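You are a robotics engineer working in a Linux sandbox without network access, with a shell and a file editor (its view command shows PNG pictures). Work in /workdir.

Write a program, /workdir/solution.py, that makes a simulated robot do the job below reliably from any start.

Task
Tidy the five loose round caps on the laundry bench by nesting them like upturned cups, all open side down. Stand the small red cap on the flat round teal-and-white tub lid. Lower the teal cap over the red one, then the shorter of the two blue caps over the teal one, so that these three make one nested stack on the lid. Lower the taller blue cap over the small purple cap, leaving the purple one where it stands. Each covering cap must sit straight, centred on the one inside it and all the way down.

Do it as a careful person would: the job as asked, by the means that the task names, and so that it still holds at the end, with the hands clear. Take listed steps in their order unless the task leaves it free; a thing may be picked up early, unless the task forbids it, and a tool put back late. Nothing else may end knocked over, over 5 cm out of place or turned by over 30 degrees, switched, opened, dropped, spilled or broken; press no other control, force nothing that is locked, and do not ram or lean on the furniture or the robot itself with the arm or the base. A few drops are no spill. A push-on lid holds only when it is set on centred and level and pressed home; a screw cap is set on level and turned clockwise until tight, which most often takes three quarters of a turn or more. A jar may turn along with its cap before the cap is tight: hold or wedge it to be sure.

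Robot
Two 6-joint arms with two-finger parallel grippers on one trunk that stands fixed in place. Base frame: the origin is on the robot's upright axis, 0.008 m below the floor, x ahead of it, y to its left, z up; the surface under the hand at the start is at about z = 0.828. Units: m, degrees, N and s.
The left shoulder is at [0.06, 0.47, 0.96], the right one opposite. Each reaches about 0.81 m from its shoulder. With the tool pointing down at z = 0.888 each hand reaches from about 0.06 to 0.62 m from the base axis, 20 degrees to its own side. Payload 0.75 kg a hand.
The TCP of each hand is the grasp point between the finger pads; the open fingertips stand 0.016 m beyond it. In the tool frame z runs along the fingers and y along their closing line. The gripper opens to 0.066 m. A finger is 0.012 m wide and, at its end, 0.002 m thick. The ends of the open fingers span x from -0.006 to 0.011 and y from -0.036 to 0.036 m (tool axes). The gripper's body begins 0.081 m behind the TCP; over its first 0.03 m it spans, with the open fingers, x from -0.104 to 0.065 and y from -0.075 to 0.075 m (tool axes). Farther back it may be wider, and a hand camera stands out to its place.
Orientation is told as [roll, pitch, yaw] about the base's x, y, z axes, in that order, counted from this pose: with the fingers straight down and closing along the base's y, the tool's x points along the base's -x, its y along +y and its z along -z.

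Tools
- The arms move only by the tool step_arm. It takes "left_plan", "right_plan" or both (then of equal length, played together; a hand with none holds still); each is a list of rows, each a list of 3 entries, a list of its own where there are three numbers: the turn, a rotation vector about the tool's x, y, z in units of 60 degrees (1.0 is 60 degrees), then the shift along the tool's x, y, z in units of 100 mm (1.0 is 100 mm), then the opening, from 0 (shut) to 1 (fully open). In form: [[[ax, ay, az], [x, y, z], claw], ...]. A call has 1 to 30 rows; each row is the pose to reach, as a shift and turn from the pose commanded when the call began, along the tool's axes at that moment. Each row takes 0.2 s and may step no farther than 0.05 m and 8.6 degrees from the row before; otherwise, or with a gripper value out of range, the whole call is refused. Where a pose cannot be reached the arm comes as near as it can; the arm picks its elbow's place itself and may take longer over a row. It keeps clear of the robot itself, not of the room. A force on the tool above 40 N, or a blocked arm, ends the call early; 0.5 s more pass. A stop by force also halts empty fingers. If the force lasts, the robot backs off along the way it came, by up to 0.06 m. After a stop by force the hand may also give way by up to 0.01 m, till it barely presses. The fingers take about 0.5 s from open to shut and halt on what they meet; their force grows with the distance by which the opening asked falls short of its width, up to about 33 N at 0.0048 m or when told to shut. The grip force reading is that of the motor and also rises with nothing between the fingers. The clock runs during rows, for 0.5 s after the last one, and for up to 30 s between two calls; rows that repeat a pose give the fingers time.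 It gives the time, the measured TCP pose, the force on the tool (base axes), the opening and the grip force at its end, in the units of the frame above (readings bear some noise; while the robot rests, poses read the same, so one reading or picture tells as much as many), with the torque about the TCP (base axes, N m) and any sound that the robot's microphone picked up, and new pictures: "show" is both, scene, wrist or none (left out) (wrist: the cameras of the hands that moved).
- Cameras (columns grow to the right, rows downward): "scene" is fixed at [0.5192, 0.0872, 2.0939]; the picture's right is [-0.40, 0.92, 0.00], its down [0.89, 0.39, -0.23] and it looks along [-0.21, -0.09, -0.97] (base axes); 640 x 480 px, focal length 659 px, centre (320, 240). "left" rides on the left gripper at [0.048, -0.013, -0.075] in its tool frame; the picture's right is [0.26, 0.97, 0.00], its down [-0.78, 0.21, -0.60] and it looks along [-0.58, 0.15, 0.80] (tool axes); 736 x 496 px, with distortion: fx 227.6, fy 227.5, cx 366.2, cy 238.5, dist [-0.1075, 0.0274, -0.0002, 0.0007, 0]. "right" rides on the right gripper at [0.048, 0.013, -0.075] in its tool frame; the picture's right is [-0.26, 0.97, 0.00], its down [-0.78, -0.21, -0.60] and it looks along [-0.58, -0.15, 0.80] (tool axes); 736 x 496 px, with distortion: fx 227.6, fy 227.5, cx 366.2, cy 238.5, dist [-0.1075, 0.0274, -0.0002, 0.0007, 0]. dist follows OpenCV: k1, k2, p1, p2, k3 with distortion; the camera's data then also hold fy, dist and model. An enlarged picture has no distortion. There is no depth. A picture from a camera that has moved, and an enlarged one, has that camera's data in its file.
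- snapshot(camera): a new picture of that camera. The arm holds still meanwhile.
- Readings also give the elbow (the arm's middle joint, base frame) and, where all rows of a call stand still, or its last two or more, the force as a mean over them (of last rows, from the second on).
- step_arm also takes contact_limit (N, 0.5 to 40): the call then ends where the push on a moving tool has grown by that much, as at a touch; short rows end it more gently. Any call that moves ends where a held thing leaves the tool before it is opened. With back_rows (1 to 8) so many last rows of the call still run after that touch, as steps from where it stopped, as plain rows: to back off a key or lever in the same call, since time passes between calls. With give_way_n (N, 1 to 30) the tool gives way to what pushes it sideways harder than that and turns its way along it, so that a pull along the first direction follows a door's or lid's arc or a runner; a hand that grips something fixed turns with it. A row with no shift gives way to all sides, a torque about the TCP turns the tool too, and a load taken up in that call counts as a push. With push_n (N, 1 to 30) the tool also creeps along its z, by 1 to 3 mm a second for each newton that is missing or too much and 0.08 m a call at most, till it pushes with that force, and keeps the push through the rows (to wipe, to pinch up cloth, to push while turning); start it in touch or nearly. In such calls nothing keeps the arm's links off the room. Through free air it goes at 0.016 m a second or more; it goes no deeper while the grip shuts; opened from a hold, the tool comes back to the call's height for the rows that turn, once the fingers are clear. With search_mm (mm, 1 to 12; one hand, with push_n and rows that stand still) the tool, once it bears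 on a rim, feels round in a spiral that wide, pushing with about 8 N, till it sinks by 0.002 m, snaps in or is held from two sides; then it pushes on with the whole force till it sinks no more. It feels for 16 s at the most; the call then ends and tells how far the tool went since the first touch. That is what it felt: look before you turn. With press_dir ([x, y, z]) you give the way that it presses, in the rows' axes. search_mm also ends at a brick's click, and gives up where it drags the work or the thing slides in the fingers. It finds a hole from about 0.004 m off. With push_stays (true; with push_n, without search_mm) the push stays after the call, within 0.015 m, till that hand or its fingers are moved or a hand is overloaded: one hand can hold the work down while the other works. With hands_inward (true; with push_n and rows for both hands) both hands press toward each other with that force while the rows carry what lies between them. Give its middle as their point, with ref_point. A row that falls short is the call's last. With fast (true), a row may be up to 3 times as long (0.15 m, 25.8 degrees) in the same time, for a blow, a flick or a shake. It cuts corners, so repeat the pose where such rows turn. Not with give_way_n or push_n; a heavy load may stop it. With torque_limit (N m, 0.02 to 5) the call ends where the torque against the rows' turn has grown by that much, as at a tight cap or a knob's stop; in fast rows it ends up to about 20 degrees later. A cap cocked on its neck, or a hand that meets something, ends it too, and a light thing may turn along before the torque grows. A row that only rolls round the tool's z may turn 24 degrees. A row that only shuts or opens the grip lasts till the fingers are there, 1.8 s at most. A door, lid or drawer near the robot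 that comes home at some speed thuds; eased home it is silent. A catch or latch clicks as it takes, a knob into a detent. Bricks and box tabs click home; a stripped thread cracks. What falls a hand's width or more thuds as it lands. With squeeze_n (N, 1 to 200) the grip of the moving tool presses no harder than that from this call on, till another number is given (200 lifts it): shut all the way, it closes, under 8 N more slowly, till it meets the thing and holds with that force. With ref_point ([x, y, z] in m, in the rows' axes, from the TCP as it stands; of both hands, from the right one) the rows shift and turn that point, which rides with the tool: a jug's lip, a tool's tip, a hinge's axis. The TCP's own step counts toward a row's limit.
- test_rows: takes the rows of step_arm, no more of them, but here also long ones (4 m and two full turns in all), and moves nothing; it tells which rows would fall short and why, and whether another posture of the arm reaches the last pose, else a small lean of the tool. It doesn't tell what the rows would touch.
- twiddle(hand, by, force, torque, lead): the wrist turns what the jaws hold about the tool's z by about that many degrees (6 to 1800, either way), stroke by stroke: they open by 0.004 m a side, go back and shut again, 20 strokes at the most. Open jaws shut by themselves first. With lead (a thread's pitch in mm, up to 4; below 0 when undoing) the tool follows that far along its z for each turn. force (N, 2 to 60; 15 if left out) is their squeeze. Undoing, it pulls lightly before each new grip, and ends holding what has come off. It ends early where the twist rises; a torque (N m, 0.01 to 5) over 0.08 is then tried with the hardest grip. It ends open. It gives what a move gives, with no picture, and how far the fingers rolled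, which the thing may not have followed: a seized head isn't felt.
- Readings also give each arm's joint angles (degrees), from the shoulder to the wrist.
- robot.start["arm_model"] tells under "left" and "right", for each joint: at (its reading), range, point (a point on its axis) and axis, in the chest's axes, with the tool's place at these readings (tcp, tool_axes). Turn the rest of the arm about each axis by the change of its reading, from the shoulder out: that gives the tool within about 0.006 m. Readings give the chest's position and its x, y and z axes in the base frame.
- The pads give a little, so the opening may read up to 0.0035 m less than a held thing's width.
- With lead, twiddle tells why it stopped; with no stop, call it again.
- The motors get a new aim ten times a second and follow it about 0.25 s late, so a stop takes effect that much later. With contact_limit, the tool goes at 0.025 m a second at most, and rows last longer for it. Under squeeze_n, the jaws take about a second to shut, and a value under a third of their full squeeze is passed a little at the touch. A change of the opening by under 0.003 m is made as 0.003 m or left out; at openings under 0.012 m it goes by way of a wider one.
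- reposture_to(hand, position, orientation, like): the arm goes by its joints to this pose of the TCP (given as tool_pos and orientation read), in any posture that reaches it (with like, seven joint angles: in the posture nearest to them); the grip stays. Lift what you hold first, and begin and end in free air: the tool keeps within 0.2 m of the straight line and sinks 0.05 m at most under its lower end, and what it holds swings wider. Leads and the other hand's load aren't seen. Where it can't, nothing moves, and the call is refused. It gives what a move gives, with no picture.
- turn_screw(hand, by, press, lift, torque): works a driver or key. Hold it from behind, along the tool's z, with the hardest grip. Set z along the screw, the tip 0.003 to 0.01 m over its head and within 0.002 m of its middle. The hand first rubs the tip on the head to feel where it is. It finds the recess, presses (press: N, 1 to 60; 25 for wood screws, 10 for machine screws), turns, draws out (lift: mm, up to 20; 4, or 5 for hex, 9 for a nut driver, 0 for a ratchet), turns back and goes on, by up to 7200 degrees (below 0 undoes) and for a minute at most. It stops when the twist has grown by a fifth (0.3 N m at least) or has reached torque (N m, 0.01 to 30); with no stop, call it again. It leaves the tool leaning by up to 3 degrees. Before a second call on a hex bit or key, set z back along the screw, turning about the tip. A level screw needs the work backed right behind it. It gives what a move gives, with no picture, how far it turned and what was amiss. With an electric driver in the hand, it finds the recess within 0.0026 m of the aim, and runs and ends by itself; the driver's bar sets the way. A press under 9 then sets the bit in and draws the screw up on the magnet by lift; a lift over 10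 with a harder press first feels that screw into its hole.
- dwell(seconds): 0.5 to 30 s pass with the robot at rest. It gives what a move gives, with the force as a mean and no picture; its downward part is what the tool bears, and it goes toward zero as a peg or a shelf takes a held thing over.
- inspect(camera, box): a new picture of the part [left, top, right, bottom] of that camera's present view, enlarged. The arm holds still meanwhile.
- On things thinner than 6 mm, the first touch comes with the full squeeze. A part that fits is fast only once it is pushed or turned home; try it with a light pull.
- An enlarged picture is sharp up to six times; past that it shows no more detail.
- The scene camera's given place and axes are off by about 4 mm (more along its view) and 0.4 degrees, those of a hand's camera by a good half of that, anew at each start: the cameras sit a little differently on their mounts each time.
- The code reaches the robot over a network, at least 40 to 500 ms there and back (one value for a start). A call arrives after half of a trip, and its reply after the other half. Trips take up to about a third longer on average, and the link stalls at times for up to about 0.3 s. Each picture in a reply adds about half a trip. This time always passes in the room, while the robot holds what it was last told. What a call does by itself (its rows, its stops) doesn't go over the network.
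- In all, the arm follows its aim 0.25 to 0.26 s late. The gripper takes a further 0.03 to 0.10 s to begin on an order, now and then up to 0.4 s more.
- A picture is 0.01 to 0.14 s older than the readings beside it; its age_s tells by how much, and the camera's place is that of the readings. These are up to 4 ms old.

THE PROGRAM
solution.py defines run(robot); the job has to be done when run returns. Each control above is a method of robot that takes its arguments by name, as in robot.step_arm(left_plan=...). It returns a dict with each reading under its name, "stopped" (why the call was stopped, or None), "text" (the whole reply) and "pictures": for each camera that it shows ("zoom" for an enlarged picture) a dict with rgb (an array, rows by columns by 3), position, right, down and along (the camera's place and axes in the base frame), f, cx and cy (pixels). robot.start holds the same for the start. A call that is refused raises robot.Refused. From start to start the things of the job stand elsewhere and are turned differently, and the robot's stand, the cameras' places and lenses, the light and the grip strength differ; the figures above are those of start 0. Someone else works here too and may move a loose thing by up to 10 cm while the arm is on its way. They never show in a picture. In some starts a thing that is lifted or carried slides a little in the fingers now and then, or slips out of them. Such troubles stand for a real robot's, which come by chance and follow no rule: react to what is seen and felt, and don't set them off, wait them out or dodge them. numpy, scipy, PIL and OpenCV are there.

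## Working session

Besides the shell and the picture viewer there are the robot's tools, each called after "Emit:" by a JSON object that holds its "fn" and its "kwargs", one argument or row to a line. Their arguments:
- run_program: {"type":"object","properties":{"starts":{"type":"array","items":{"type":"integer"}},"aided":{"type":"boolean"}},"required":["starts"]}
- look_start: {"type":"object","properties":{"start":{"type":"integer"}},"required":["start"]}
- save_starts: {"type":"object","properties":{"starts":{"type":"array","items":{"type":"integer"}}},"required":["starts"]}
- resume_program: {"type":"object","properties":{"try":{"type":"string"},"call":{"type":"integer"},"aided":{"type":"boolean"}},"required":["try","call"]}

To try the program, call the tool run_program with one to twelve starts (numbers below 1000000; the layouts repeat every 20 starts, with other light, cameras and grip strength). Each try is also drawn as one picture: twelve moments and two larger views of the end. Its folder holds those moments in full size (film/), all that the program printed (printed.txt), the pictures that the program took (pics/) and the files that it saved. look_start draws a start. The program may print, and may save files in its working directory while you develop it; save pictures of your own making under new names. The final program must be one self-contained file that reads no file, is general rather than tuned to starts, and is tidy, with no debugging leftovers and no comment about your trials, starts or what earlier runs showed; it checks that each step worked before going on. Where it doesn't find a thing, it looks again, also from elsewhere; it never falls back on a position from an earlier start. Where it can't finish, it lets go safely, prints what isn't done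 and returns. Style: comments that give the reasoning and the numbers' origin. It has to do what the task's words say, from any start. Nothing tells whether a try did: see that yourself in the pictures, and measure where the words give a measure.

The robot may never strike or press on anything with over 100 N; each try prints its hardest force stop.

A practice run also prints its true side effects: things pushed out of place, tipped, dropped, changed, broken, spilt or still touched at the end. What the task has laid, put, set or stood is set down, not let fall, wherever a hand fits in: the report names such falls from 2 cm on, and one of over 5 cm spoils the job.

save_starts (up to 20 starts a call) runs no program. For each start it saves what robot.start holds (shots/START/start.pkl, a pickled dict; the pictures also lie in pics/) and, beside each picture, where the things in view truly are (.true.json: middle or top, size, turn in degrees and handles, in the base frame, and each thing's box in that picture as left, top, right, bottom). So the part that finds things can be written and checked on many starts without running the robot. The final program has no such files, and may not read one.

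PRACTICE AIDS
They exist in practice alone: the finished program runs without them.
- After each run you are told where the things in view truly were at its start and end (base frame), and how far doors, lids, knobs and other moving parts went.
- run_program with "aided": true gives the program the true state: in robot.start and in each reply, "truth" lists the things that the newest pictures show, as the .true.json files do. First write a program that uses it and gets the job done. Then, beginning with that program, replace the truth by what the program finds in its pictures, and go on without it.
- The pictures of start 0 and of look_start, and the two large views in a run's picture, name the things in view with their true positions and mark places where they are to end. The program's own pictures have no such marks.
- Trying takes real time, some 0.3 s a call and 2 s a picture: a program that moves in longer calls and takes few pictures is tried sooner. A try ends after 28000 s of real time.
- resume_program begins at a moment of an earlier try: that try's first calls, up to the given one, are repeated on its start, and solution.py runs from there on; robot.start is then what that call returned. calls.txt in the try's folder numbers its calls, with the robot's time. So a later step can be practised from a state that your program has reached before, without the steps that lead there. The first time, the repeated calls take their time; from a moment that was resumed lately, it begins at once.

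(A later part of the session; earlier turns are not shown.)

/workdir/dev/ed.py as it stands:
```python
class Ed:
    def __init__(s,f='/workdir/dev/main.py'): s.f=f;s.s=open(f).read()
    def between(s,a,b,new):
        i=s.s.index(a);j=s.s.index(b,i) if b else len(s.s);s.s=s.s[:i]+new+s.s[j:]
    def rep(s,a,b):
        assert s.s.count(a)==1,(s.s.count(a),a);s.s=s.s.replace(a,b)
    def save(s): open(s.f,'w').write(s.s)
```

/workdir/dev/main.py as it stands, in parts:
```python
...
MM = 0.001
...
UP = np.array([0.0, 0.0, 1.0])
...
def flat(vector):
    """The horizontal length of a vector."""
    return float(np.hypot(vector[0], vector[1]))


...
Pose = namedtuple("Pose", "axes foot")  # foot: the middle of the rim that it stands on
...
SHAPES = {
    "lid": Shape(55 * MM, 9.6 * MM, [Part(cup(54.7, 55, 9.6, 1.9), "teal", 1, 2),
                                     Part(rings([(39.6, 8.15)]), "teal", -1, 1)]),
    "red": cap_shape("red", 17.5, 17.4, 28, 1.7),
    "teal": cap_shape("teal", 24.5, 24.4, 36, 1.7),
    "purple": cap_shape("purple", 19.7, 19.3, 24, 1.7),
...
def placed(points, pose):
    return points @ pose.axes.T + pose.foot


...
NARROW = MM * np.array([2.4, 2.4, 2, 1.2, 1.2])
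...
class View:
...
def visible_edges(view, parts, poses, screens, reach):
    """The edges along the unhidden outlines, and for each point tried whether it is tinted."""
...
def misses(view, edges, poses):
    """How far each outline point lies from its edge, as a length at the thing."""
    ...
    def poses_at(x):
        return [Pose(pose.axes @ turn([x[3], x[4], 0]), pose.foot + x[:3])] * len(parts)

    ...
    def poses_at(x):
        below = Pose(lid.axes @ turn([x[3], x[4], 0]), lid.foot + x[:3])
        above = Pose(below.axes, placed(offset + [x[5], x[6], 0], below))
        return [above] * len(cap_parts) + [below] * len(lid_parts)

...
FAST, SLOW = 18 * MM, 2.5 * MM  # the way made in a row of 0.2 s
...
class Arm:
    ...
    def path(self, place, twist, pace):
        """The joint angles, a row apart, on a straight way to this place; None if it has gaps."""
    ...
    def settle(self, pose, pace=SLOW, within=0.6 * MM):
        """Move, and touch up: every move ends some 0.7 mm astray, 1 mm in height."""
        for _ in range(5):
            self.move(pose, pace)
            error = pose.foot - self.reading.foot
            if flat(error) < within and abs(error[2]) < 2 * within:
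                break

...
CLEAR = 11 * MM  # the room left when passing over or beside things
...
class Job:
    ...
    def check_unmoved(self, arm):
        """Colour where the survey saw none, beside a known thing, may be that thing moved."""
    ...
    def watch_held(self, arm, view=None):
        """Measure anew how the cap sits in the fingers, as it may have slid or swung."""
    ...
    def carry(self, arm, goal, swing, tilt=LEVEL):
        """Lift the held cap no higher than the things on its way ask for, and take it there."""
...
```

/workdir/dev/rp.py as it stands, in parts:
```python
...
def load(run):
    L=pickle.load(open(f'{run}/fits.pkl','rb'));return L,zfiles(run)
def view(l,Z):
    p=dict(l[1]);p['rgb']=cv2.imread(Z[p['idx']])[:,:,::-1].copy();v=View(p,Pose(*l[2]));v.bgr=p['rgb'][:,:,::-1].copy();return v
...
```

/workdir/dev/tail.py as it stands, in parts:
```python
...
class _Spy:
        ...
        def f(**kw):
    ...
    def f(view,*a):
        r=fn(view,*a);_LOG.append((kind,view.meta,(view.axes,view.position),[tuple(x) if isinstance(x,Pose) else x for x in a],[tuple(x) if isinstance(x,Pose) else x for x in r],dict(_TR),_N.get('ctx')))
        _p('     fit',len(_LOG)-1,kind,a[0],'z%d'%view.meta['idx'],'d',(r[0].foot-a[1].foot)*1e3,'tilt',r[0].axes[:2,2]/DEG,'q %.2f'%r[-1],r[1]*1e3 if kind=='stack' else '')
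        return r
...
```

```bash
cd /workdir && grep -v "     fit" runs/017_start1/dbg.txt | awk '/SURVEY c157/,/SURVEY c199/' | tail -28 | cut -c1-200; echo; grep -v "     fit" runs/017_start3/dbg.txt | awk '/SURVEY c273/,/SURVEY c357/' | tail -62 | cut -c1-215
```

```text
        mv c162 way [ -1.4   4.9 -24.1] err [-0.2 -1.2 -1.6] dj [1.07, 3.4, 0.66, -1.15, -2.89, 1.11] ej [0.01, 0.06, 0.24, -0.37, -0.19, 0.47] lead [0.09, -0.24, -0.08, 0.28, -0.08, -0.38]
  watch c164 t315 tall blue shift [ 3.3 -8.6  0.7] bend [ 1.4 -1.6 -1.2] pinch [ 0.8  0.9 73.5] [ 347. -184.  848.] 0
        mv c165 way [-0.9 -1.  -8.1] err [ 0.2 -0.6  1. ] dj [-0.05, 0.16, 2.13, 0.43, -3.75, -0.59] ej [-0.09, -0.08, -0.18, -0.03, 0.46, -0.22] lead [-0.07, -0.12, 0.27, 0.25, -0.67, -0.02]
  watch c166 t319 tall blue shift [ 3.6 -8.8  1.1] bend [ 1.4 -1.5 -1.2] pinch [ 0.  -0.3 65.8] [ 347. -184.  848.] 0
        mv c167 way [ -0.    0.3 -18.4] err [-0.1  0.2  0.6] dj [-0.01, 2.17, 1.6, 0.6, -4.17, -0.43] ej [-0.05, -0.08, -0.01, 0.33, 0.02, -0.48] lead [-0.05, -0.12, 0.15, -0.1, -0.34, 0.3]
  watch c168 t323 tall blue shift [ 3.9 -9.3  1.1] bend [ 1.4 -1.4 -1.2] pinch [-0.7  0.5 47.9] [ 347. -184.  848.] 0
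        mv c169 way [  0.7  -0.5 -12.5] err [ 0.1 -0.9 -0.1] dj [-0.02, 1.68, 0.78, -0.1, -2.53, 0.23] ej [-0.09, -0.08, 0.18, -0.05, -0.16, 0.11] lead [0.05, -0.09, -0.03, -0.1, -0.16, 0.27]
  watch c170 t326 tall blue shift [ 4.3 -9.5  1.2] bend [ 1.3 -1.4 -1.2] pinch [-0.5 -0.6 35.1] [ 347. -184.  848.] 0
  GRIP c171 (0.0,) 0.0551 [ 42.9   8.6 124.1   4.5  25.   -3.7]
        mv c172 way [ 0.  0. 11.] err [-0.4 -0.1 -1.2] dj [0.0, -1.48, -0.67, -0.34, 2.14, 0.37] ej [0.06, 0.16, 0.0, -0.13, 0.03, 0.26] lead [0.03, -1.87, -0.8, 0.1, 0.06, -0.2]
        mv c174 way [-14.2  61.3   1.1] err [ 0.3 -0.8 -0.1] dj [7.33, 5.54, -8.68, -1.01, 3.84, 0.89] ej [-0.03, 0.01, -0.06, -0.31, 0.25, 0.36] lead [0.12, -0.17, -0.75, 0.29, -0.17, -0.3]
        mv c176 way [ 0.   0.  24.1] err [-0.3 -0.6 -0.7] dj [0.0, -2.67, -1.68, -0.28, 4.34, 0.34] ej [-0.02, -0.03, 0.21, 0.03, -0.17, -0.05] lead [0.14, -1.94, -0.99, -0.05, 0.17, 0.11]
        mv c178 way [-10.3  63.5   0.2] err [ 0.  -0.6 -0.2] dj [5.85, 6.91, -10.2, -0.31, 2.45, 0.24] ej [-0.09, -0.13, 0.29, 0.22, -0.34, -0.3] lead [0.19, -0.06, -1.14, -0.25, 0.39, 0.13]
  watch c179 t342 purple shift [ 4.1 -9.9  1.2] bend [ 1.3 -1.6 -1.2] err [ 3.6  5.  34.5] hold [15.  -0.  37.3] [-22.1  -0.1] op 55.1 [322. -60. 883.] 1 [319. -65. 834.] 0
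        mv c180 way [-3.2 -4.5 -6. ] err [-1.3 -0.7 -1.8] dj [-0.01, 0.08, 0.92, 0.09, -0.01, -0.0] ej [0.23, 0.13, 0.08, -0.57, 0.18, 0.27] lead [-0.02, -0.27, 0.02, 0.26, 0.09, -0.14]
        mv c181 way [1.3 0.7 1.8] err [-0.2  0.5  0. ] dj [-0.23, -0.13, -0.08, 0.57, -0.18, -0.27] ej [0.07, 0.1, -0.18, -0.05, 0.18, -0.2] lead [-0.22, -2.22, -0.76, 0.2, -0.45, 0.02]
  watch c182 t347 purple shift [ 4.2 -9.7  1.1] bend [ 1.3 -1.6 -1.2] err [-0.2  0.3 28.2] hold [15.  -0.1 37.4] [-22.2  -0.1] op 55.1 [318. -64. 876.] 2 [319. -65. 834.] 0
        mv c183 way [  0.2  -0.6 -11. ] err [-0.  -0.5 -0.6] dj [-0.15, 0.89, 1.17, 0.49, -2.4, -0.3] ej [-0.04, -0.03, 0.2, 0.06, -0.22, -0.43] lead [-0.14, -0.15, -0.13, 0.1, -0.05, 0.26]
  watch c184 t350 purple shift [ 4.2 -9.7  1.1] bend [ 1.3 -1.6 -1.2] err [ 0.2 -0.8 16.6] hold [14.9 -0.1 37.4] [-22.1  -0. ] op 55.1 [318. -65. 865.] 1 [319. -65. 834.] 0
        mv c185 way [ -0.    0.8 -11. ] err [-0.2  0.5 -0.4] dj [0.04, 1.29, 0.41, 0.16, -1.6, 0.19] ej [0.04, 0.07, -0.01, 0.09, -0.12, 0.16] lead [0.09, -0.24, 0.02, 0.05, -0.08, 0.05]
  watch c186 t353 purple shift [ 4.2 -9.7  1.1] bend [ 1.3 -1.6 -1.2] err [-0.6 -0.1  4.8] hold [15.   0.  37.3] [-22.4  -0.2] op 55.1 [318. -64. 853.] 1 [319. -65. 834.] 0
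        mv c187 way [ 0.2 -0.1 -5.1] err [0.1 0.7 1. ] dj [0.08, 0.39, 0.68, -0.38, -1.55, 0.03] ej [0.05, 0.03, -0.33, -0.05, 0.41, 0.18] lead [0.08, -0.22, 0.34, 0.03, -0.58, -0.14]
  watch c188 t356 purple shift [ 4.2 -9.7  1.1] bend [ 1.3 -1.6 -1.2] err [0.2 0.8 0.6] hold [14.9  0.1 37.4] [-22.3  -0.3] op 55.1 [318. -63. 849.] 1 [319. -65. 834.] 0
  GRIP c189 (1.0,) 0.066 [ 56.2  20.3 105.8   1.8  32.7  -0.7]
        mv c190 way [ 0.  0. 30.] err [ 0.1  0.3 -0.2] dj [0.0, -3.11, -1.86, -0.21, 4.97, 0.25] ej [-0.07, 0.07, -0.06, 0.33, 0.0, -0.51] lead [0.01, -2.25, -0.82, -0.35, 0.12, 0.58]
        mv c191 way [ 0.   0.  51.2] err [-0.3  0.   0.2] dj [0.0, -4.31, -4.46, -0.3, 8.76, 0.4] ej [0.0, -0.09, 0.11, 0.09, -0.12, 0.03] lead [0.01, -2.13, -0.98, -0.12, 0.25, 0.03]
        mv c192 way [   8.8 -396.8  120.8] err [0.1 0.7 0.4] dj [-56.13, -29.68, 8.23, -1.7, 42.86, 0.49] ej [0.15, 0.02, -0.09, 0.0, 0.07, 0.25] lead [-0.31, -0.13, -0.8, -0.03, 0.09, -0.42]
SURVEY c199 li[410.0, 53.4, 817.8] sh[408.4, 50.5, 827.4] ta[316.3, -61.8, 817.8]   off [1.5, 1.5, 1.5, 2.2]

  watch c286 t490 tall blue shift [-5.3 14.3  4. ] bend [-2.1  0.6  0.6] pinch [ 0.1  0.7 47.8] [ 305. -107.  837.] 0
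        mv c287 way [ -0.1  -0.7 -12.4] err [-0.1  0.7 -0.6] dj [0.07, 1.11, 0.42, -0.05, -1.5, 0.17] ej [0.05, -0.13, 0.37, -0.29, -0.31, 0.6] lead [0.07, -0.28, -0.38, 0.03, -0.03, -0.19]
  watch c288 t493 tall blue shift [-5.4 14.4  3.9] bend [-2.1  0.6  0.6] pinch [-0.4  1.1 34.4] [ 305. -107.  837.] 0
  GRIP c289 (0.0,) 0.0546 [66.2 43.3 67.9  3.9 40.3 -3.2]
        mv c290 way [ 0.  0. 11.] err [ 0.8 -0.1  2.2] dj [-0.0, -0.87, -0.61, -0.11, 1.48, 0.15] ej [0.03, -0.09, -0.27, -0.48, 0.34, 0.76] lead [0.05, -2.91, -0.31, 0.04, -0.25, -0.03]
        mv c292 way [-2.3 19.1 -1.5] err [-0.4 -1.5 -2.4] dj [-0.54, -2.84, 5.07, 0.11, -0.6, -0.42] ej [0.11, 0.38, -0.15, -0.07, -0.35, 0.03] lead [-0.2, -3.23, 0.03, 0.14, 0.11, -0.23]
        mv c293 way [0.4 1.5 2.4] err [-1.  -0.3  0.4] dj [-0.11, -0.38, 0.15, 0.07, 0.35, -0.03] ej [0.12, -0.16, 0.3, -0.08, -0.37, 0.03] lead [-0.24, -2.93, -0.38, 0.22, 0.36, -0.27]
        mv c295 way [ 0.   0.  23.6] err [ 1.4  0.9 -2.4] dj [-0.0, -1.76, -1.6, -0.2, 3.36, 0.28] ej [-0.23, 0.27, -0.08, 0.33, 0.11, 0.1] lead [-0.01, -3.25, -0.42, -0.11, -0.12, 0.04]
        mv c296 way [-1.4 -0.9  2.4] err [0. 0. 1.] dj [0.23, -0.27, 0.08, -0.33, -0.11, -0.1] ej [-0.0, -0.07, -0.07, 0.01, 0.13, 0.17] lead [0.12, -3.07, -0.1, -0.11, -0.28, -0.13]
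        mv c298 way [-2.  53.1 -1. ] err [-0.3  0.   0.2] dj [-2.14, -9.13, 16.33, 0.9, -7.2, -1.21] ej [-0.01, -0.12, 0.23, 0.19, -0.29, -0.51] lead [-0.11, -2.73, -0.39, -0.14, 0.13, 0.3]
  watch c299 t510 purple shift [-5.1 13.7  3.9] bend [-2.2  0.4  0.7] err [ 2.1 -4.8 35.1] hold [15.5  0.  36.2] [-25.5   0.2] op 54.6 [299. -35. 873.] 1 [297. -31. 823.] 0
        mv c300 way [-1.7  4.3 -6.5] err [ 1.9  1.3 -1. ] dj [-0.05, 0.11, 0.91, 0.08, -0.13, 0.28] ej [-0.17, 0.02, 0.16, -0.29, -0.17, 0.12] lead [0.05, -0.35, -0.39, 0.11, 0.08, 0.01]
        mv c301 way [-1.9 -1.3  1. ] err [-0.9  0.3 -0.8] dj [0.17, -0.02, -0.16, 0.29, 0.17, -0.12] ej [0.2, -0.05, 0.25, -0.57, -0.21, 0.67] lead [-0.08, -0.3, -0.72, 0.59, 0.17, -0.66]
        mv c302 way [ 0.9 -0.3  0.8] err [-0.9  0.4 -0.9] dj [-0.2, 0.05, -0.25, 0.57, 0.21, -0.67] ej [0.15, -0.06, 0.27, -0.38, -0.22, 0.3] lead [-0.22, -0.27, -0.75, 0.4, 0.17, -0.45]
        mv c303 way [ 0.9 -0.4  0.9] err [-1.   0.8 -1.1] dj [-0.15, 0.06, -0.27, 0.38, 0.22, -0.3] ej [0.14, -0.03, 0.2, -0.39, 0.03, 0.31] lead [-0.21, -0.3, -0.67, 0.51, -0.07, -0.54]
        mv c304 way [ 1.  -0.8  1.1] err [-1.   0.8 -1.1] dj [-0.14, 0.03, -0.2, 0.39, -0.03, -0.31] ej [0.14, -0.03, 0.2, -0.39, 0.03, 0.31] lead [-0.21, -0.27, -0.67, 0.51, -0.1, -0.54]
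  watch c305 t519 purple shift [-5.5 13.7  3.9] bend [-2.2  0.4  0.7] err [-0.8  1.3 27.5] hold [15.6  0.  36. ] [-25.8   0.1] op 54.6 [296. -30. 865.] 2 [297. -31. 823.] 0
        mv c306 way [ 0.9 -1.   1. ] err [-0.4 -0.5 -0.4] dj [-0.16, -0.03, -0.02, 0.62, -0.32, -0.55] ej [0.15, 0.11, -0.16, -0.43, 0.14, 0.28] lead [-0.22, -0.32, -0.68, 0.55, -0.24, -0.5]
        mv c307 way [0.4 0.5 0.4] err [-0.2 -0.4  2. ] dj [-0.15, -0.11, 0.16, 0.43, -0.14, -0.28] ej [0.12, -0.17, -0.11, -0.41, 0.18, 0.24] lead [-0.19, -2.57, -0.17, 0.6, -0.32, -0.51]
        mv c308 way [ 0.2  0.4 -2. ] err [-1.1 -0.6  1.3] dj [-0.12, 0.17, 0.11, 0.41, -0.18, -0.24] ej [0.08, -0.14, -0.01, 0.22, 0.08, -0.4] lead [-0.15, -0.19, -0.27, -0.03, -0.22, -0.11]
        mv c309 way [ 1.1  0.6 -1.3] err [ 0.7  0.6 -0.6] dj [-0.08, 0.14, 0.01, -0.22, -0.08, 0.4] ej [0.0, 0.04, 0.01, -0.47, 0.04, 0.35] lead [-0.07, -0.37, -0.27, 0.44, -0.26, -0.21]
        mv c310 way [-0.7 -0.6  0.6] err [ 0.8  0.5 -0.2] dj [-0.0, -0.04, -0.01, 0.47, -0.04, -0.35] ej [-0.0, 0.03, -0.06, -0.47, 0.12, 0.35] lead [-0.07, -2.66, -0.21, 0.66, -0.38, -0.63]
  watch c311 t529 purple shift [-5.2 13.9  3.8] bend [-2.2  0.4  0.7] err [ 0.4  0.9 28.2] hold [15.6  0.  36. ] [-25.7   0.1] op 54.6 [298. -30. 866.] 2 [297. -31. 823.] 0
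        mv c312 way [-0.3 -0.9  0.3] err [-0.3  0.8 -1.7] dj [-0.03, 0.1, -0.24, 0.41, 0.18, -0.32] ej [0.01, 0.04, 0.26, -0.08, -0.22, -0.0] lead [-0.08, -0.38, -0.74, 0.27, 0.17, -0.28]
        mv c313 way [ 0.3 -0.8  1.7] err [-0.3  0.8 -1.7] dj [-0.01, -0.04, -0.26, 0.08, 0.22, 0.0] ej [0.01, 0.04, 0.26, -0.08, -0.22, -0.0] lead [-0.09, -0.42, -0.74, 0.35, 0.17, -0.27]
        mv c314 way [ 0.3 -0.8  1.7] err [-0.3  0.8 -1.7] dj [-0.01, -0.04, -0.26, 0.08, 0.22, 0.0] ej [0.01, 0.04, 0.26, -0.08, -0.22, -0.0] lead [-0.1, -0.46, -0.74, 0.43, 0.17, -0.27]
        mv c315 way [ 0.3 -0.8  1.7] err [-0.3  0.8 -1.7] dj [-0.01, -0.04, -0.26, 0.08, 0.22, 0.0] ej [0.01, 0.04, 0.26, -0.08, -0.22, -0.0] lead [-0.11, -0.49, -0.74, 0.51, 0.17, -0.27]
        mv c316 way [ 0.3 -0.8  1.7] err [-0.3  0.8 -1.6] dj [-0.01, -0.04, -0.26, 0.08, 0.22, 0.0] ej [0.01, 0.03, 0.25, -0.08, -0.21, 0.0] lead [-0.12, -0.52, -0.73, 0.59, 0.16, -0.27]
  watch c317 t538 purple shift [-5.1 13.9  3.8] bend [-2.2  0.4  0.7] err [-0.6  1.5 26.8] hold [15.6  0.  36. ] [-25.7   0.1] op 54.6 [297. -29. 865.] 2 [297. -31. 823.] 0
        mv c318 way [ 0.6 -1.5  1.7] err [-0.3  0.8 -1.5] dj [-0.0, 0.1, -0.53, 0.0, 0.39, 0.05] ej [0.01, 0.03, 0.23, -0.05, -0.17, -0.02] lead [-0.12, -0.37, -0.71, 0.6, 0.12, -0.23]
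        mv c319 way [ 0.3 -0.8  1.5] err [-0.3  0.8 -1.5] dj [-0.01, -0.03, -0.23, 0.05, 0.17, 0.02] ej [0.01, 0.03, 0.23, -0.05, -0.17, -0.02] lead [-0.13, -0.41, -0.78, 0.65, 0.17, -0.21]
        mv c320 way [ 0.3 -0.8  1.5] err [-0.4  0.6 -0.6] dj [-0.01, -0.03, -0.23, 0.05, 0.17, 0.02] ej [-0.13, -0.06, 0.26, 0.72, -0.19, -0.15] lead [-0.0, -0.34, -0.81, -0.07, 0.2, -0.06]
        mv c321 way [ 0.4 -0.6  0.6] err [ 0.5  0.5 -0.4] dj [0.13, 0.06, -0.26, -0.72, 0.19, 0.15] ej [-0.15, 0.01, 0.09, 0.42, -0.08, -0.37] lead [0.22, -0.35, -0.63, -0.53, 0.08, 0.32]
        mv c322 way [-0.5 -0.5  0.4] err [ 0.7  0.6 -0.4] dj [0.15, -0.01, -0.09, -0.42, 0.08, 0.37] ej [-0.09, 0.0, 0.09, 0.04, -0.09, -0.0] lead [0.16, -0.35, -0.66, -0.2, 0.17, 0.14]
  watch c323 t547 purple shift [-5.2 13.7  3.8] bend [-2.2  0.4  0.7] err [ 0.5  1.  27.7] hold [15.6  0.  36. ] [-25.7   0.1] op 54.6 [298. -30. 866.] 1 [297. -31. 823.] 0
        mv c324 way [-0.5 -1.1  0.8] err [ 0.7  0.8 -0.4] dj [0.11, 0.11, -0.41, -0.12, 0.44, 0.11] ej [-0.11, -0.06, 0.21, 0.07, -0.2, -0.03] lead [0.18, -0.28, -0.78, -0.33, 0.2, 0.25]
        mv c325 way [-0.7 -0.8  0.4] err [ 0.7  0.8 -0.4] dj [0.11, 0.06, -0.21, -0.07, 0.2, 0.03] ej [-0.11, -0.06, 0.21, 0.07, -0.2, -0.03] lead [0.18, -0.28, -0.85, -0.4, 0.27, 0.28]
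        mv c326 way [-0.7 -0.8  0.4] err [ 0.9  0.8 -0.3] dj [0.11, 0.06, -0.21, -0.07, 0.2, 0.03] ej [-0.0, -0.06, 0.18, -0.55, -0.19, 0.39] lead [0.06, -0.28, -0.81, 0.15, 0.25, -0.11]
        mv c327 way [-0.9 -0.8  0.3] err [-0.8  0.2  0.3] dj [0.0, 0.06, -0.18, 0.55, 0.19, -0.39] ej [0.05, -0.06, -0.01, 0.03, 0.23, -0.19] lead [0.01, -0.28, -0.62, 0.16, -0.17, -0.08]
        mv c328 way [ 0.8 -0.2 -0.3] err [-0.8  0.2  0.3] dj [-0.05, 0.06, 0.01, -0.03, -0.23, 0.19] ej [0.05, -0.06, -0.01, 0.03, 0.23, -0.19] lead [-0.12, -0.28, -0.6, 0.12, -0.36, 0.11]
  watch c329 t556 purple shift [-5.2 13.5  3.8] bend [-2.2  0.4  0.7] err [-1.   0.8 28.7] hold [15.6  0.  36. ] [-25.8   0.1] op 54.6 [296. -30. 866.] 2 [297. -31. 823.] 0
        mv c330 way [ 1.  -0.7 -0.2] err [-0.  -0.9  1. ] dj [-0.03, 0.12, -0.09, -0.1, -0.23, 0.27] ej [0.02, 0.06, -0.31, 0.08, 0.27, 0.12] lead [-0.09, -0.39, -0.32, -0.02, -0.41, 0.02]
        mv c331 way [ 0.   0.9 -1. ] err [ 0.1 -0.4  2. ] dj [-0.02, -0.06, 0.31, -0.08, -0.27, -0.12] ej [-0.06, -0.14, -0.16, 0.31, 0.22, -0.15] lead [-0.01, -2.5, -0.13, -0.34, -0.36, 0.17]
        mv c332 way [-0.1  0.4 -2. ] err [0.6 0.4 0.3] dj [0.06, 0.14, 0.16, -0.31, -0.22, 0.15] ej [-0.05, -0.04, -0.0, -0.11, 0.06, 0.11] lead [0.11, -0.32, -0.23, -0.05, -0.2, 0.06]
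        mv c333 way [-0.6 -0.4 -0.3] err [0.6 0.4 0.3] dj [0.05, 0.04, 0.0, 0.11, -0.06, -0.11] ej [-0.01, -0.04, -0.0, -0.31, 0.05, 0.31] lead [0.07, -0.28, -0.23, 0.26, -0.25, -0.24]
        mv c334 way [-0.6 -0.4 -0.3] err [0.6 0.4 0.3] dj [0.01, 0.04, 0.0, 0.31, -0.05, -0.31] ej [-0.01, -0.04, -0.0, -0.31, 0.05, 0.31] lead [0.08, -0.31, -0.23, 0.49, -0.3, -0.58]
  watch c335 t565 purple shift [-5.3 13.7  3.8] bend [-2.2  0.4  0.7] err [ 0.3  0.5 28.8] hold [15.6  0.  36. ] [-25.7   0.1] op 54.6 [298. -30. 867.] 2 [297. -31. 823.] 0
        mv c336 way [ -0.2  -0.5 -11. ] err [ 0.9 -0.7  2.7] dj [0.0, 1.07, 0.5, 0.37, -1.49, -0.39] ej [-0.02, -0.12, -0.33, -0.16, 0.31, 0.18] lead [0.1, -0.24, 0.1, 0.34, -0.47, -0.45]
        mv c337 way [-0.9  0.7 -2.7] err [ 0.8 -0.7  2. ] dj [0.02, 0.12, 0.33, 0.16, -0.31, -0.18] ej [-0.01, -0.03, -0.38, -0.17, 0.36, 0.2] lead [0.08, -0.29, 0.25, 0.51, -0.61, -0.65]
        mv c338 way [-0.8  0.7 -2. ] err [-0.9 -0.9  1.4] dj [0.01, 0.03, 0.38, 0.17, -0.36, -0.2] ej [-0.0, -0.09, -0.09, 0.62, 0.09, -0.73] lead [0.08, -0.2, -0.04, -0.12, -0.34, 0.08]
        mv c339 way [ 0.9  0.9 -1.4] err [ 0.2 -0.2  1. ] dj [0.0, 0.09, 0.09, -0.62, -0.09, 0.73] ej [0.0, -0.06, -0.11, -0.06, 0.12, 0.2] lead [0.07, -0.26, 0.0, -0.1, -0.4, -0.06]
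  watch c340 t572 purple shift [-5.3 13.6  3.8] bend [-2.2  0.4  0.7] err [ 0.1 -0.  18.5] hold [15.6  0.  36. ] [-25.6   0.1] op 54.6 [297. -31. 856.] 1 [297. -31. 823.] 0
        mv c341 way [ -0.   -0.1 -11. ] err [ 0.5 -0.6  0.6] dj [-0.02, 1.12, 0.37, 0.28, -1.28, -0.43] ej [0.01, 0.06, -0.23, -0.18, 0.13, 0.22] lead [-0.08, -0.38, 0.13, 0.36, -0.4, -0.5]
        mv c342 way [-0.5  0.6 -0.6] err [ 0.2 -0.3 -0.2] dj [-0.01, -0.06, 0.23, 0.18, -0.13, -0.22] ej [0.0, 0.07, -0.07, -0.05, -0.04, 0.19] lead [-0.08, -2.71, -0.04, 0.41, -0.27, -0.69]
  watch c343 t577 purple shift [-5.3 13.6  3.8] bend [-2.2  0.4  0.7] err [-0.1  0.2  7.2] hold [15.7 -0.  36. ] [-26.    0.2] op 54.6 [297. -31. 845.] 2 [297. -31. 823.] 0
        mv c344 way [-0.1 -0.  -7.5] err [-0.  -0.9  0.9] dj [0.05, 0.63, 0.64, -0.01, -1.56, -0.16] ej [-0.02, -0.03, -0.06, 0.37, -0.09, -0.77] lead [0.09, -0.3, -0.02, -0.07, -0.22, 0.25]
  watch c345 t580 purple shift [-5.3 13.6  3.8] bend [-2.2  0.4  0.7] err [-0.3 -1.   0.5] hold [15.5 -0.1 36.1] [-25.7   0.3] op 54.6 [296. -31. 838.] 1 [297. -31. 823.] 0
  GRIP c346 (1.0,) 0.0659 [63.6 30.5 91.   5.1 31.1 -5. ]
        mv c347 way [ 0.  0. 30.] err [-0.3  0.9 -0.5] dj [-0.0, -2.8, -1.65, -0.57, 4.43, 0.68] ej [-0.02, -0.15, 0.41, 0.05, -0.35, -0.07] lead [0.1, -2.48, -0.94, -0.2, 0.34, 0.17]
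        mv c348 way [ 0.   0.  50.7] err [ 0.3  0.1 -2.1] dj [-0.0, -3.87, -4.11, -0.72, 7.96, 0.92] ej [-0.01, 0.24, -0.02, -0.07, -0.02, -0.05] lead [0.12, -2.77, -0.64, -0.08, 0.1, 0.17]
        mv c350 way [ 33.  497.3 127.3] err [-0.2 -0.1  0.1] dj [-63.58, -40.77, 22.14, -3.77, 46.04, 3.48] ej [0.09, -0.37, 0.31, -0.1, -0.45, -0.4] lead [-0.16, 0.21, -0.96, -0.03, 0.54, 0.13]
SURVEY c357 li[409.7, 60.7, 811.0] sh[409.9, 62.5, 820.6] ta[302.3, -43.5, 811.0]   off [0.8, 0.4, 1.2, 1.2]
```

```bash
cd /workdir && cat > dev/t_stack.py <<'E'
import sys,glob
sys.path.insert(0,'dev')
from rp import *
for run in sorted(glob.glob('runs/012_*')+glob.glob('runs/01[67]_*')):
    L,Z=load(run);out=[];last=None
    for i,l in enumerate(L):
        if l[0]!='stack':continue
        name,lid,off,sc=l[3];v=view(l,Z);b=Pose(*l[4][0]);p=Pose(b.axes,placed(l[4][1],b));ps=SHAPES[name].parts
        E,t=visible_edges(v,ps,[p],sc,NARROW[-1]);close=(np.abs(misses(v,E,[p]))<.4*MM).sum()
        if name!=last: out.append('\n     %s#%d'%(name,i))
        last=name;out.append('%.2f/%.2f(%d)'%(close/max(len(t),1),sum(t)/max(len(t),1),len(t)))
    print(run[5:],*out[:24])
E
python dev/t_stack.py | cut -c1-190
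```

```text
012_start20 
     red#62 0.48/1.00(113) 0.79/0.99(76) 1.00/1.00(47) 0.00/0.00(0) 0.00/0.00(0) 
     teal#102 0.70/0.95(166) 0.80/0.94(122) 0.70/0.95(101) 0.96/0.97(69) 0.00/0.00(0) 0.00/0.00(0)
012_start21 
     red#52 0.76/1.00(102) 0.87/1.00(62) 0.88/1.00(59) 1.00/1.00(32) 0.00/0.00(0) 0.00/0.00(0) 0.00/0.00(0) 0.00/0.00(0) 0.00/0.00(0) 0.00/0.00(0) 0.00/0.00(0) 0.00/0.00(0) 0.00/0.00(0) 
     teal#113 0.76/0.96(160) 0.79/1.00(123) 0.78/0.98(98) 0.91/1.00(81) 0.00/0.00(0) 0.00/0.00(0)
012_start22 
     red#53 0.64/1.00(104) 0.80/1.00(69) 1.00/1.00(43) 0.00/0.00(0) 0.00/0.00(0) 0.00/0.00(0) 
     teal#88 0.83/0.92(173) 0.93/0.98(147) 0.90/1.00(109) 0.95/1.00(80) 0.00/0.00(0) 0.00/0.00(0) 0.00/0.00(0)
012_start23 
     red#76 0.55/1.00(102) 0.83/0.98(63) 0.98/1.00(42) 0.00/0.00(0) 0.00/0.00(0) 0.00/0.00(0) 0.00/0.00(0) 
     teal#120 0.78/0.93(167) 0.85/0.97(134) 0.83/0.96(102) 0.99/1.00(74) 0.00/0.00(0) 0.00/0.00(0)
012_start24 
     red#64 0.61/1.00(94) 0.96/1.00(54) 1.00/1.00(27) 0.00/0.00(0) 0.00/0.00(0) 0.00/0.00(0) 
     teal#101 0.77/0.96(156) 0.88/0.94(119) 0.82/0.91(130) 0.95/0.95(99) 0.97/0.95(76) 0.00/0.00(0) 0.00/0.00(0) 0.00/0.00(0) 0.00/0.00(0)
012_start25
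012_start26 
     red#49 0.57/1.00(108) 0.81/1.00(63) 0.80/1.00(66) 0.76/1.00(71) 1.00/1.00(43) 0.00/0.00(0) 0.00/0.00(0) 0.00/0.00(0) 
     teal#93 0.79/0.92(169) 0.80/1.00(132) 0.83/1.00(103) 1.00/1.00(74) 0.00/0.00(0) 0.00/0.00(0)
012_start27 
     red#82 0.47/1.00(102) 0.75/1.00(69) 0.98/1.00(44) 0.00/0.00(0) 0.00/0.00(0) 0.00/0.00(0) 
     teal#140 0.69/0.97(176) 0.79/0.99(125) 0.80/0.99(130) 0.81/0.98(101) 1.00/1.00(72) 0.00/0.00(0) 0.00/0.00(0)
012_start28 
     red#50 0.69/1.00(109) 0.71/1.00(82) 1.00/1.00(54) 0.00/0.00(0) 0.00/0.00(0) 0.00/0.00(0) 0.00/0.00(0) 
     teal#87 0.79/0.93(175) 0.82/0.97(127) 0.88/0.95(99) 1.00/1.00(72) 0.00/0.00(0) 0.00/0.00(0)
012_start29 
     red#56 0.54/1.00(112) 0.76/1.00(78) 1.00/1.00(51) 0.00/0.00(0) 0.00/0.00(0) 0.00/0.00(0) 
     teal#94 0.73/0.99(160) 0.79/1.00(124) 0.89/1.00(95) 1.00/1.00(69) 0.00/0.00(0) 0.00/0.00(0)
012_start30 
     red#60 0.60/1.00(111) 0.68/1.00(73) 0.93/1.00(45) 0.00/0.00(0) 0.00/0.00(0) 0.00/0.00(0) 0.00/0.00(0) 0.00/0.00(0) 0.00/0.00(0) 0.00/0.00(0) 
     teal#113 0.75/0.98(167) 0.71/1.00(129) 0.67/1.00(119) 0.73/1.00(126) 0.69/1.00(132) 0.74/1.00(101) 0.94/1.00(78) 1.00/1.00(19) 0.00/0.00(0) 0.00/0.00(0)
012_start31 
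     red#67 0.65/1.00(115) 0.75/1.00(79) 1.00/1.00(50) 0.00/0.00(0) 0.00/0.00(0) 0.00/0.00(0) 
     teal#104 0.72/0.96(160) 0.78/0.97(127) 0.89/0.94(96) 1.00/1.00(57) 0.00/0.00(0) 0.00/0.00(0)
016_start25 
     red#165 0.50/1.00(111) 0.79/0.97(68) 0.79/0.97(71) 0.98/1.00(52) 0.00/0.00(0) 0.00/0.00(0) 0.00/0.00(0) 
     teal#233 0.68/0.97(168) 0.76/1.00(136) 0.75/0.99(125) 0.81/1.00(90) 0.95/0.99(75) 0.00/0.00(0) 0.00/0.00(0)
016_start7 
     red#117 0.71/1.00(101) 0.80/1.00(64) 1.00/1.00(45) 0.00/0.00(0) 0.00/0.00(0) 0.00/0.00(0) 0.00/0.00(0) 
     teal#167 0.65/0.97(182) 0.81/1.00(139) 0.79/1.00(111) 0.92/1.00(78) 0.00/0.00(0) 0.00/0.00(0)
017_start0 
     red#133 0.59/1.00(109) 0.73/0.98(83) 0.94/1.00(54) 0.00/0.00(0) 0.00/0.00(0) 0.00/0.00(0) 0.00/0.00(0) 0.00/0.00(0) 
     teal#212 0.82/0.99(159) 0.78/0.96(120) 0.88/0.96(100) 0.95/1.00(73) 1.00/1.00(6) 0.00/0.00(0) 0.00/0.00(0) 0.00/0.00(0)
017_start1 
     red#106 0.44/1.00(107) 0.71/1.00(68) 0.89/1.00(37) 0.00/0.00(0) 0.00/0.00(0) 0.00/0.00(0) 
     teal#162 0.69/0.96(168) 0.79/1.00(129) 0.79/1.00(103) 0.95/0.95(75) 0.00/0.00(0) 0.00/0.00(0)
017_start2 
     red#93 0.64/1.00(159) 0.76/1.00(74) 0.81/1.00(72) 1.00/1.00(52) 1.00/1.00(33) 0.00/0.00(0) 0.00/0.00(0) 
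     teal#160 0.61/0.89(179) 0.59/0.98(145) 0.71/0.99(116) 0.77/1.00(87) 0.77/1.00(26) 0.00/0.00(0) 0.00/0.00(0) 0.00/0.00(0) 0.00/0.00(0)
017_start3 
     red#87 0.66/1.00(101) 0.77/0.99(70) 1.00/1.00(45) 0.00/0.00(0) 0.00/0.00(0) 0.00/0.00(0) 
     teal#153 0.53/0.92(159) 0.66/0.96(119) 0.72/0.96(112) 0.86/0.95(84) 1.00/1.00(52) 0.00/0.00(0) 0.00/0.00(0) 0.00/0.00(0)
017_start5 
     red#139 0.67/1.00(97) 0.87/0.97(62) 0.97/1.00(58) 1.00/1.00(34) 0.00/0.00(0) 0.00/0.00(0) 0.00/0.00(0) 
     teal#197 0.72/0.93(175) 0.77/0.98(137) 0.76/0.99(117) 0.89/0.97(87) 0.95/1.00(21) 0.00/0.00(0) 0.00/0.00(0) 0.00/0.00(0)
017_start6 
     red#75 0.60/1.00(95) 0.78/1.00(64) 1.00/1.00(32) 0.00/0.00(0) 0.00/0.00(0) 0.00/0.00(0) 
     teal#121 0.75/0.88(190) 0.86/1.00(140) 0.86/1.00(132) 0.85/1.00(104) 0.97/1.00(78) 0.97/1.00(35) 0.00/0.00(0) 0.00/0.00(0)
017_start7 
     red#77 0.28/0.47(96) 0.15/0.43(65) 0.11/0.42(57) 0.06/0.44(79) 0.14/0.38(63) 0.06/0.38(48) 0.17/0.41(71) 0.10/0.35(51) 0.16/0.43(63) 0.20/0.45(71) 0.12/0.41(64) 0.11/0.43(54) 0.10/0.42(
```

```bash
cd /workdir && python - <<'E'
import sys;sys.path.insert(0,'dev')
from ed import Ed
e=Ed()
e.rep('''    return poses_at(x)[-1], offset + [x[5], x[6], 0], share
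''','''    # That share is mostly the lid's.  A cap in its place has nine tenths of its edge tinted.
    tinted = visible_edges(view, cap_parts, poses_at(x), screens, NARROW[-1])[1]
    strayed = len(tinted) > 40 and np.mean(tinted) < 0.65
    return poses_at(x)[-1], offset + [x[5], x[6], 0], 0.0 if strayed else share
''')
e.rep('''            self.watch_held(arm)
        arm.settle(Pose(axes, place + UP * rise), FAST / 2, within=1.5 * MM)
''','''            self.watch_held(arm)
        self.check_unmoved(arm)
        arm.settle(Pose(axes, place + UP * rise), FAST / 2, within=1.5 * MM)
''')
e.rep('''            self.carry(arm, np.r_[goal[:2] + back * beside / flat(back), self.bench + CLEAR], swing)
            self.check_unmoved(arm)
''','''            self.carry(arm, np.r_[goal[:2] + back * beside / flat(back), self.bench + CLEAR], swing)
''')
e.save()
E
awk 'length>100{print FILENAME":"NR": "$0}' dev/main.py
```

```text
dev/main.py:290:         padded = cv2.copyMakeBorder(tint, h, h, w, w, cv2.BORDER_CONSTANT, value=0.3 * bool(screens))
dev/main.py:526:         self.reading = Pose(Rotation.from_euler("xyz", angles, degrees=True).as_matrix() @ TOOL_DOWN,
dev/main.py:790:         if not (self.outermost(cap) and self.outermost(base)) or cap in {*self.askew, *self.upturned}:
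dev/main.py:958:                                       screens + [points + foot for points in upon]) for foot in feet)
dev/main.py:964:         feet = [match(view, SHAPES[name], expected + tip + UP * rise * MM, 35 * MM, screens)[0] - tip
dev/main.py:980:             place = arm.shoulder + outward * np.clip(flat(outward) - 0.04, 0.3, 0.52) / flat(outward)
dev/main.py:1122:             wood = self.scene.sample(self.scene.tint("wood"), self.scene.rays(patch + foot)[0][None])
dev/main.py:1185:         axes = tilt @ turn(UP * (arm.bearing(foot) + swing + 90 - heading_of(axes[:, 1])) * DEG) @ axes
dev/main.py:1264:                     self.laid[self.held] = rest.axes[:, 2] * (-1 if self.held in self.upturned else 1)
```

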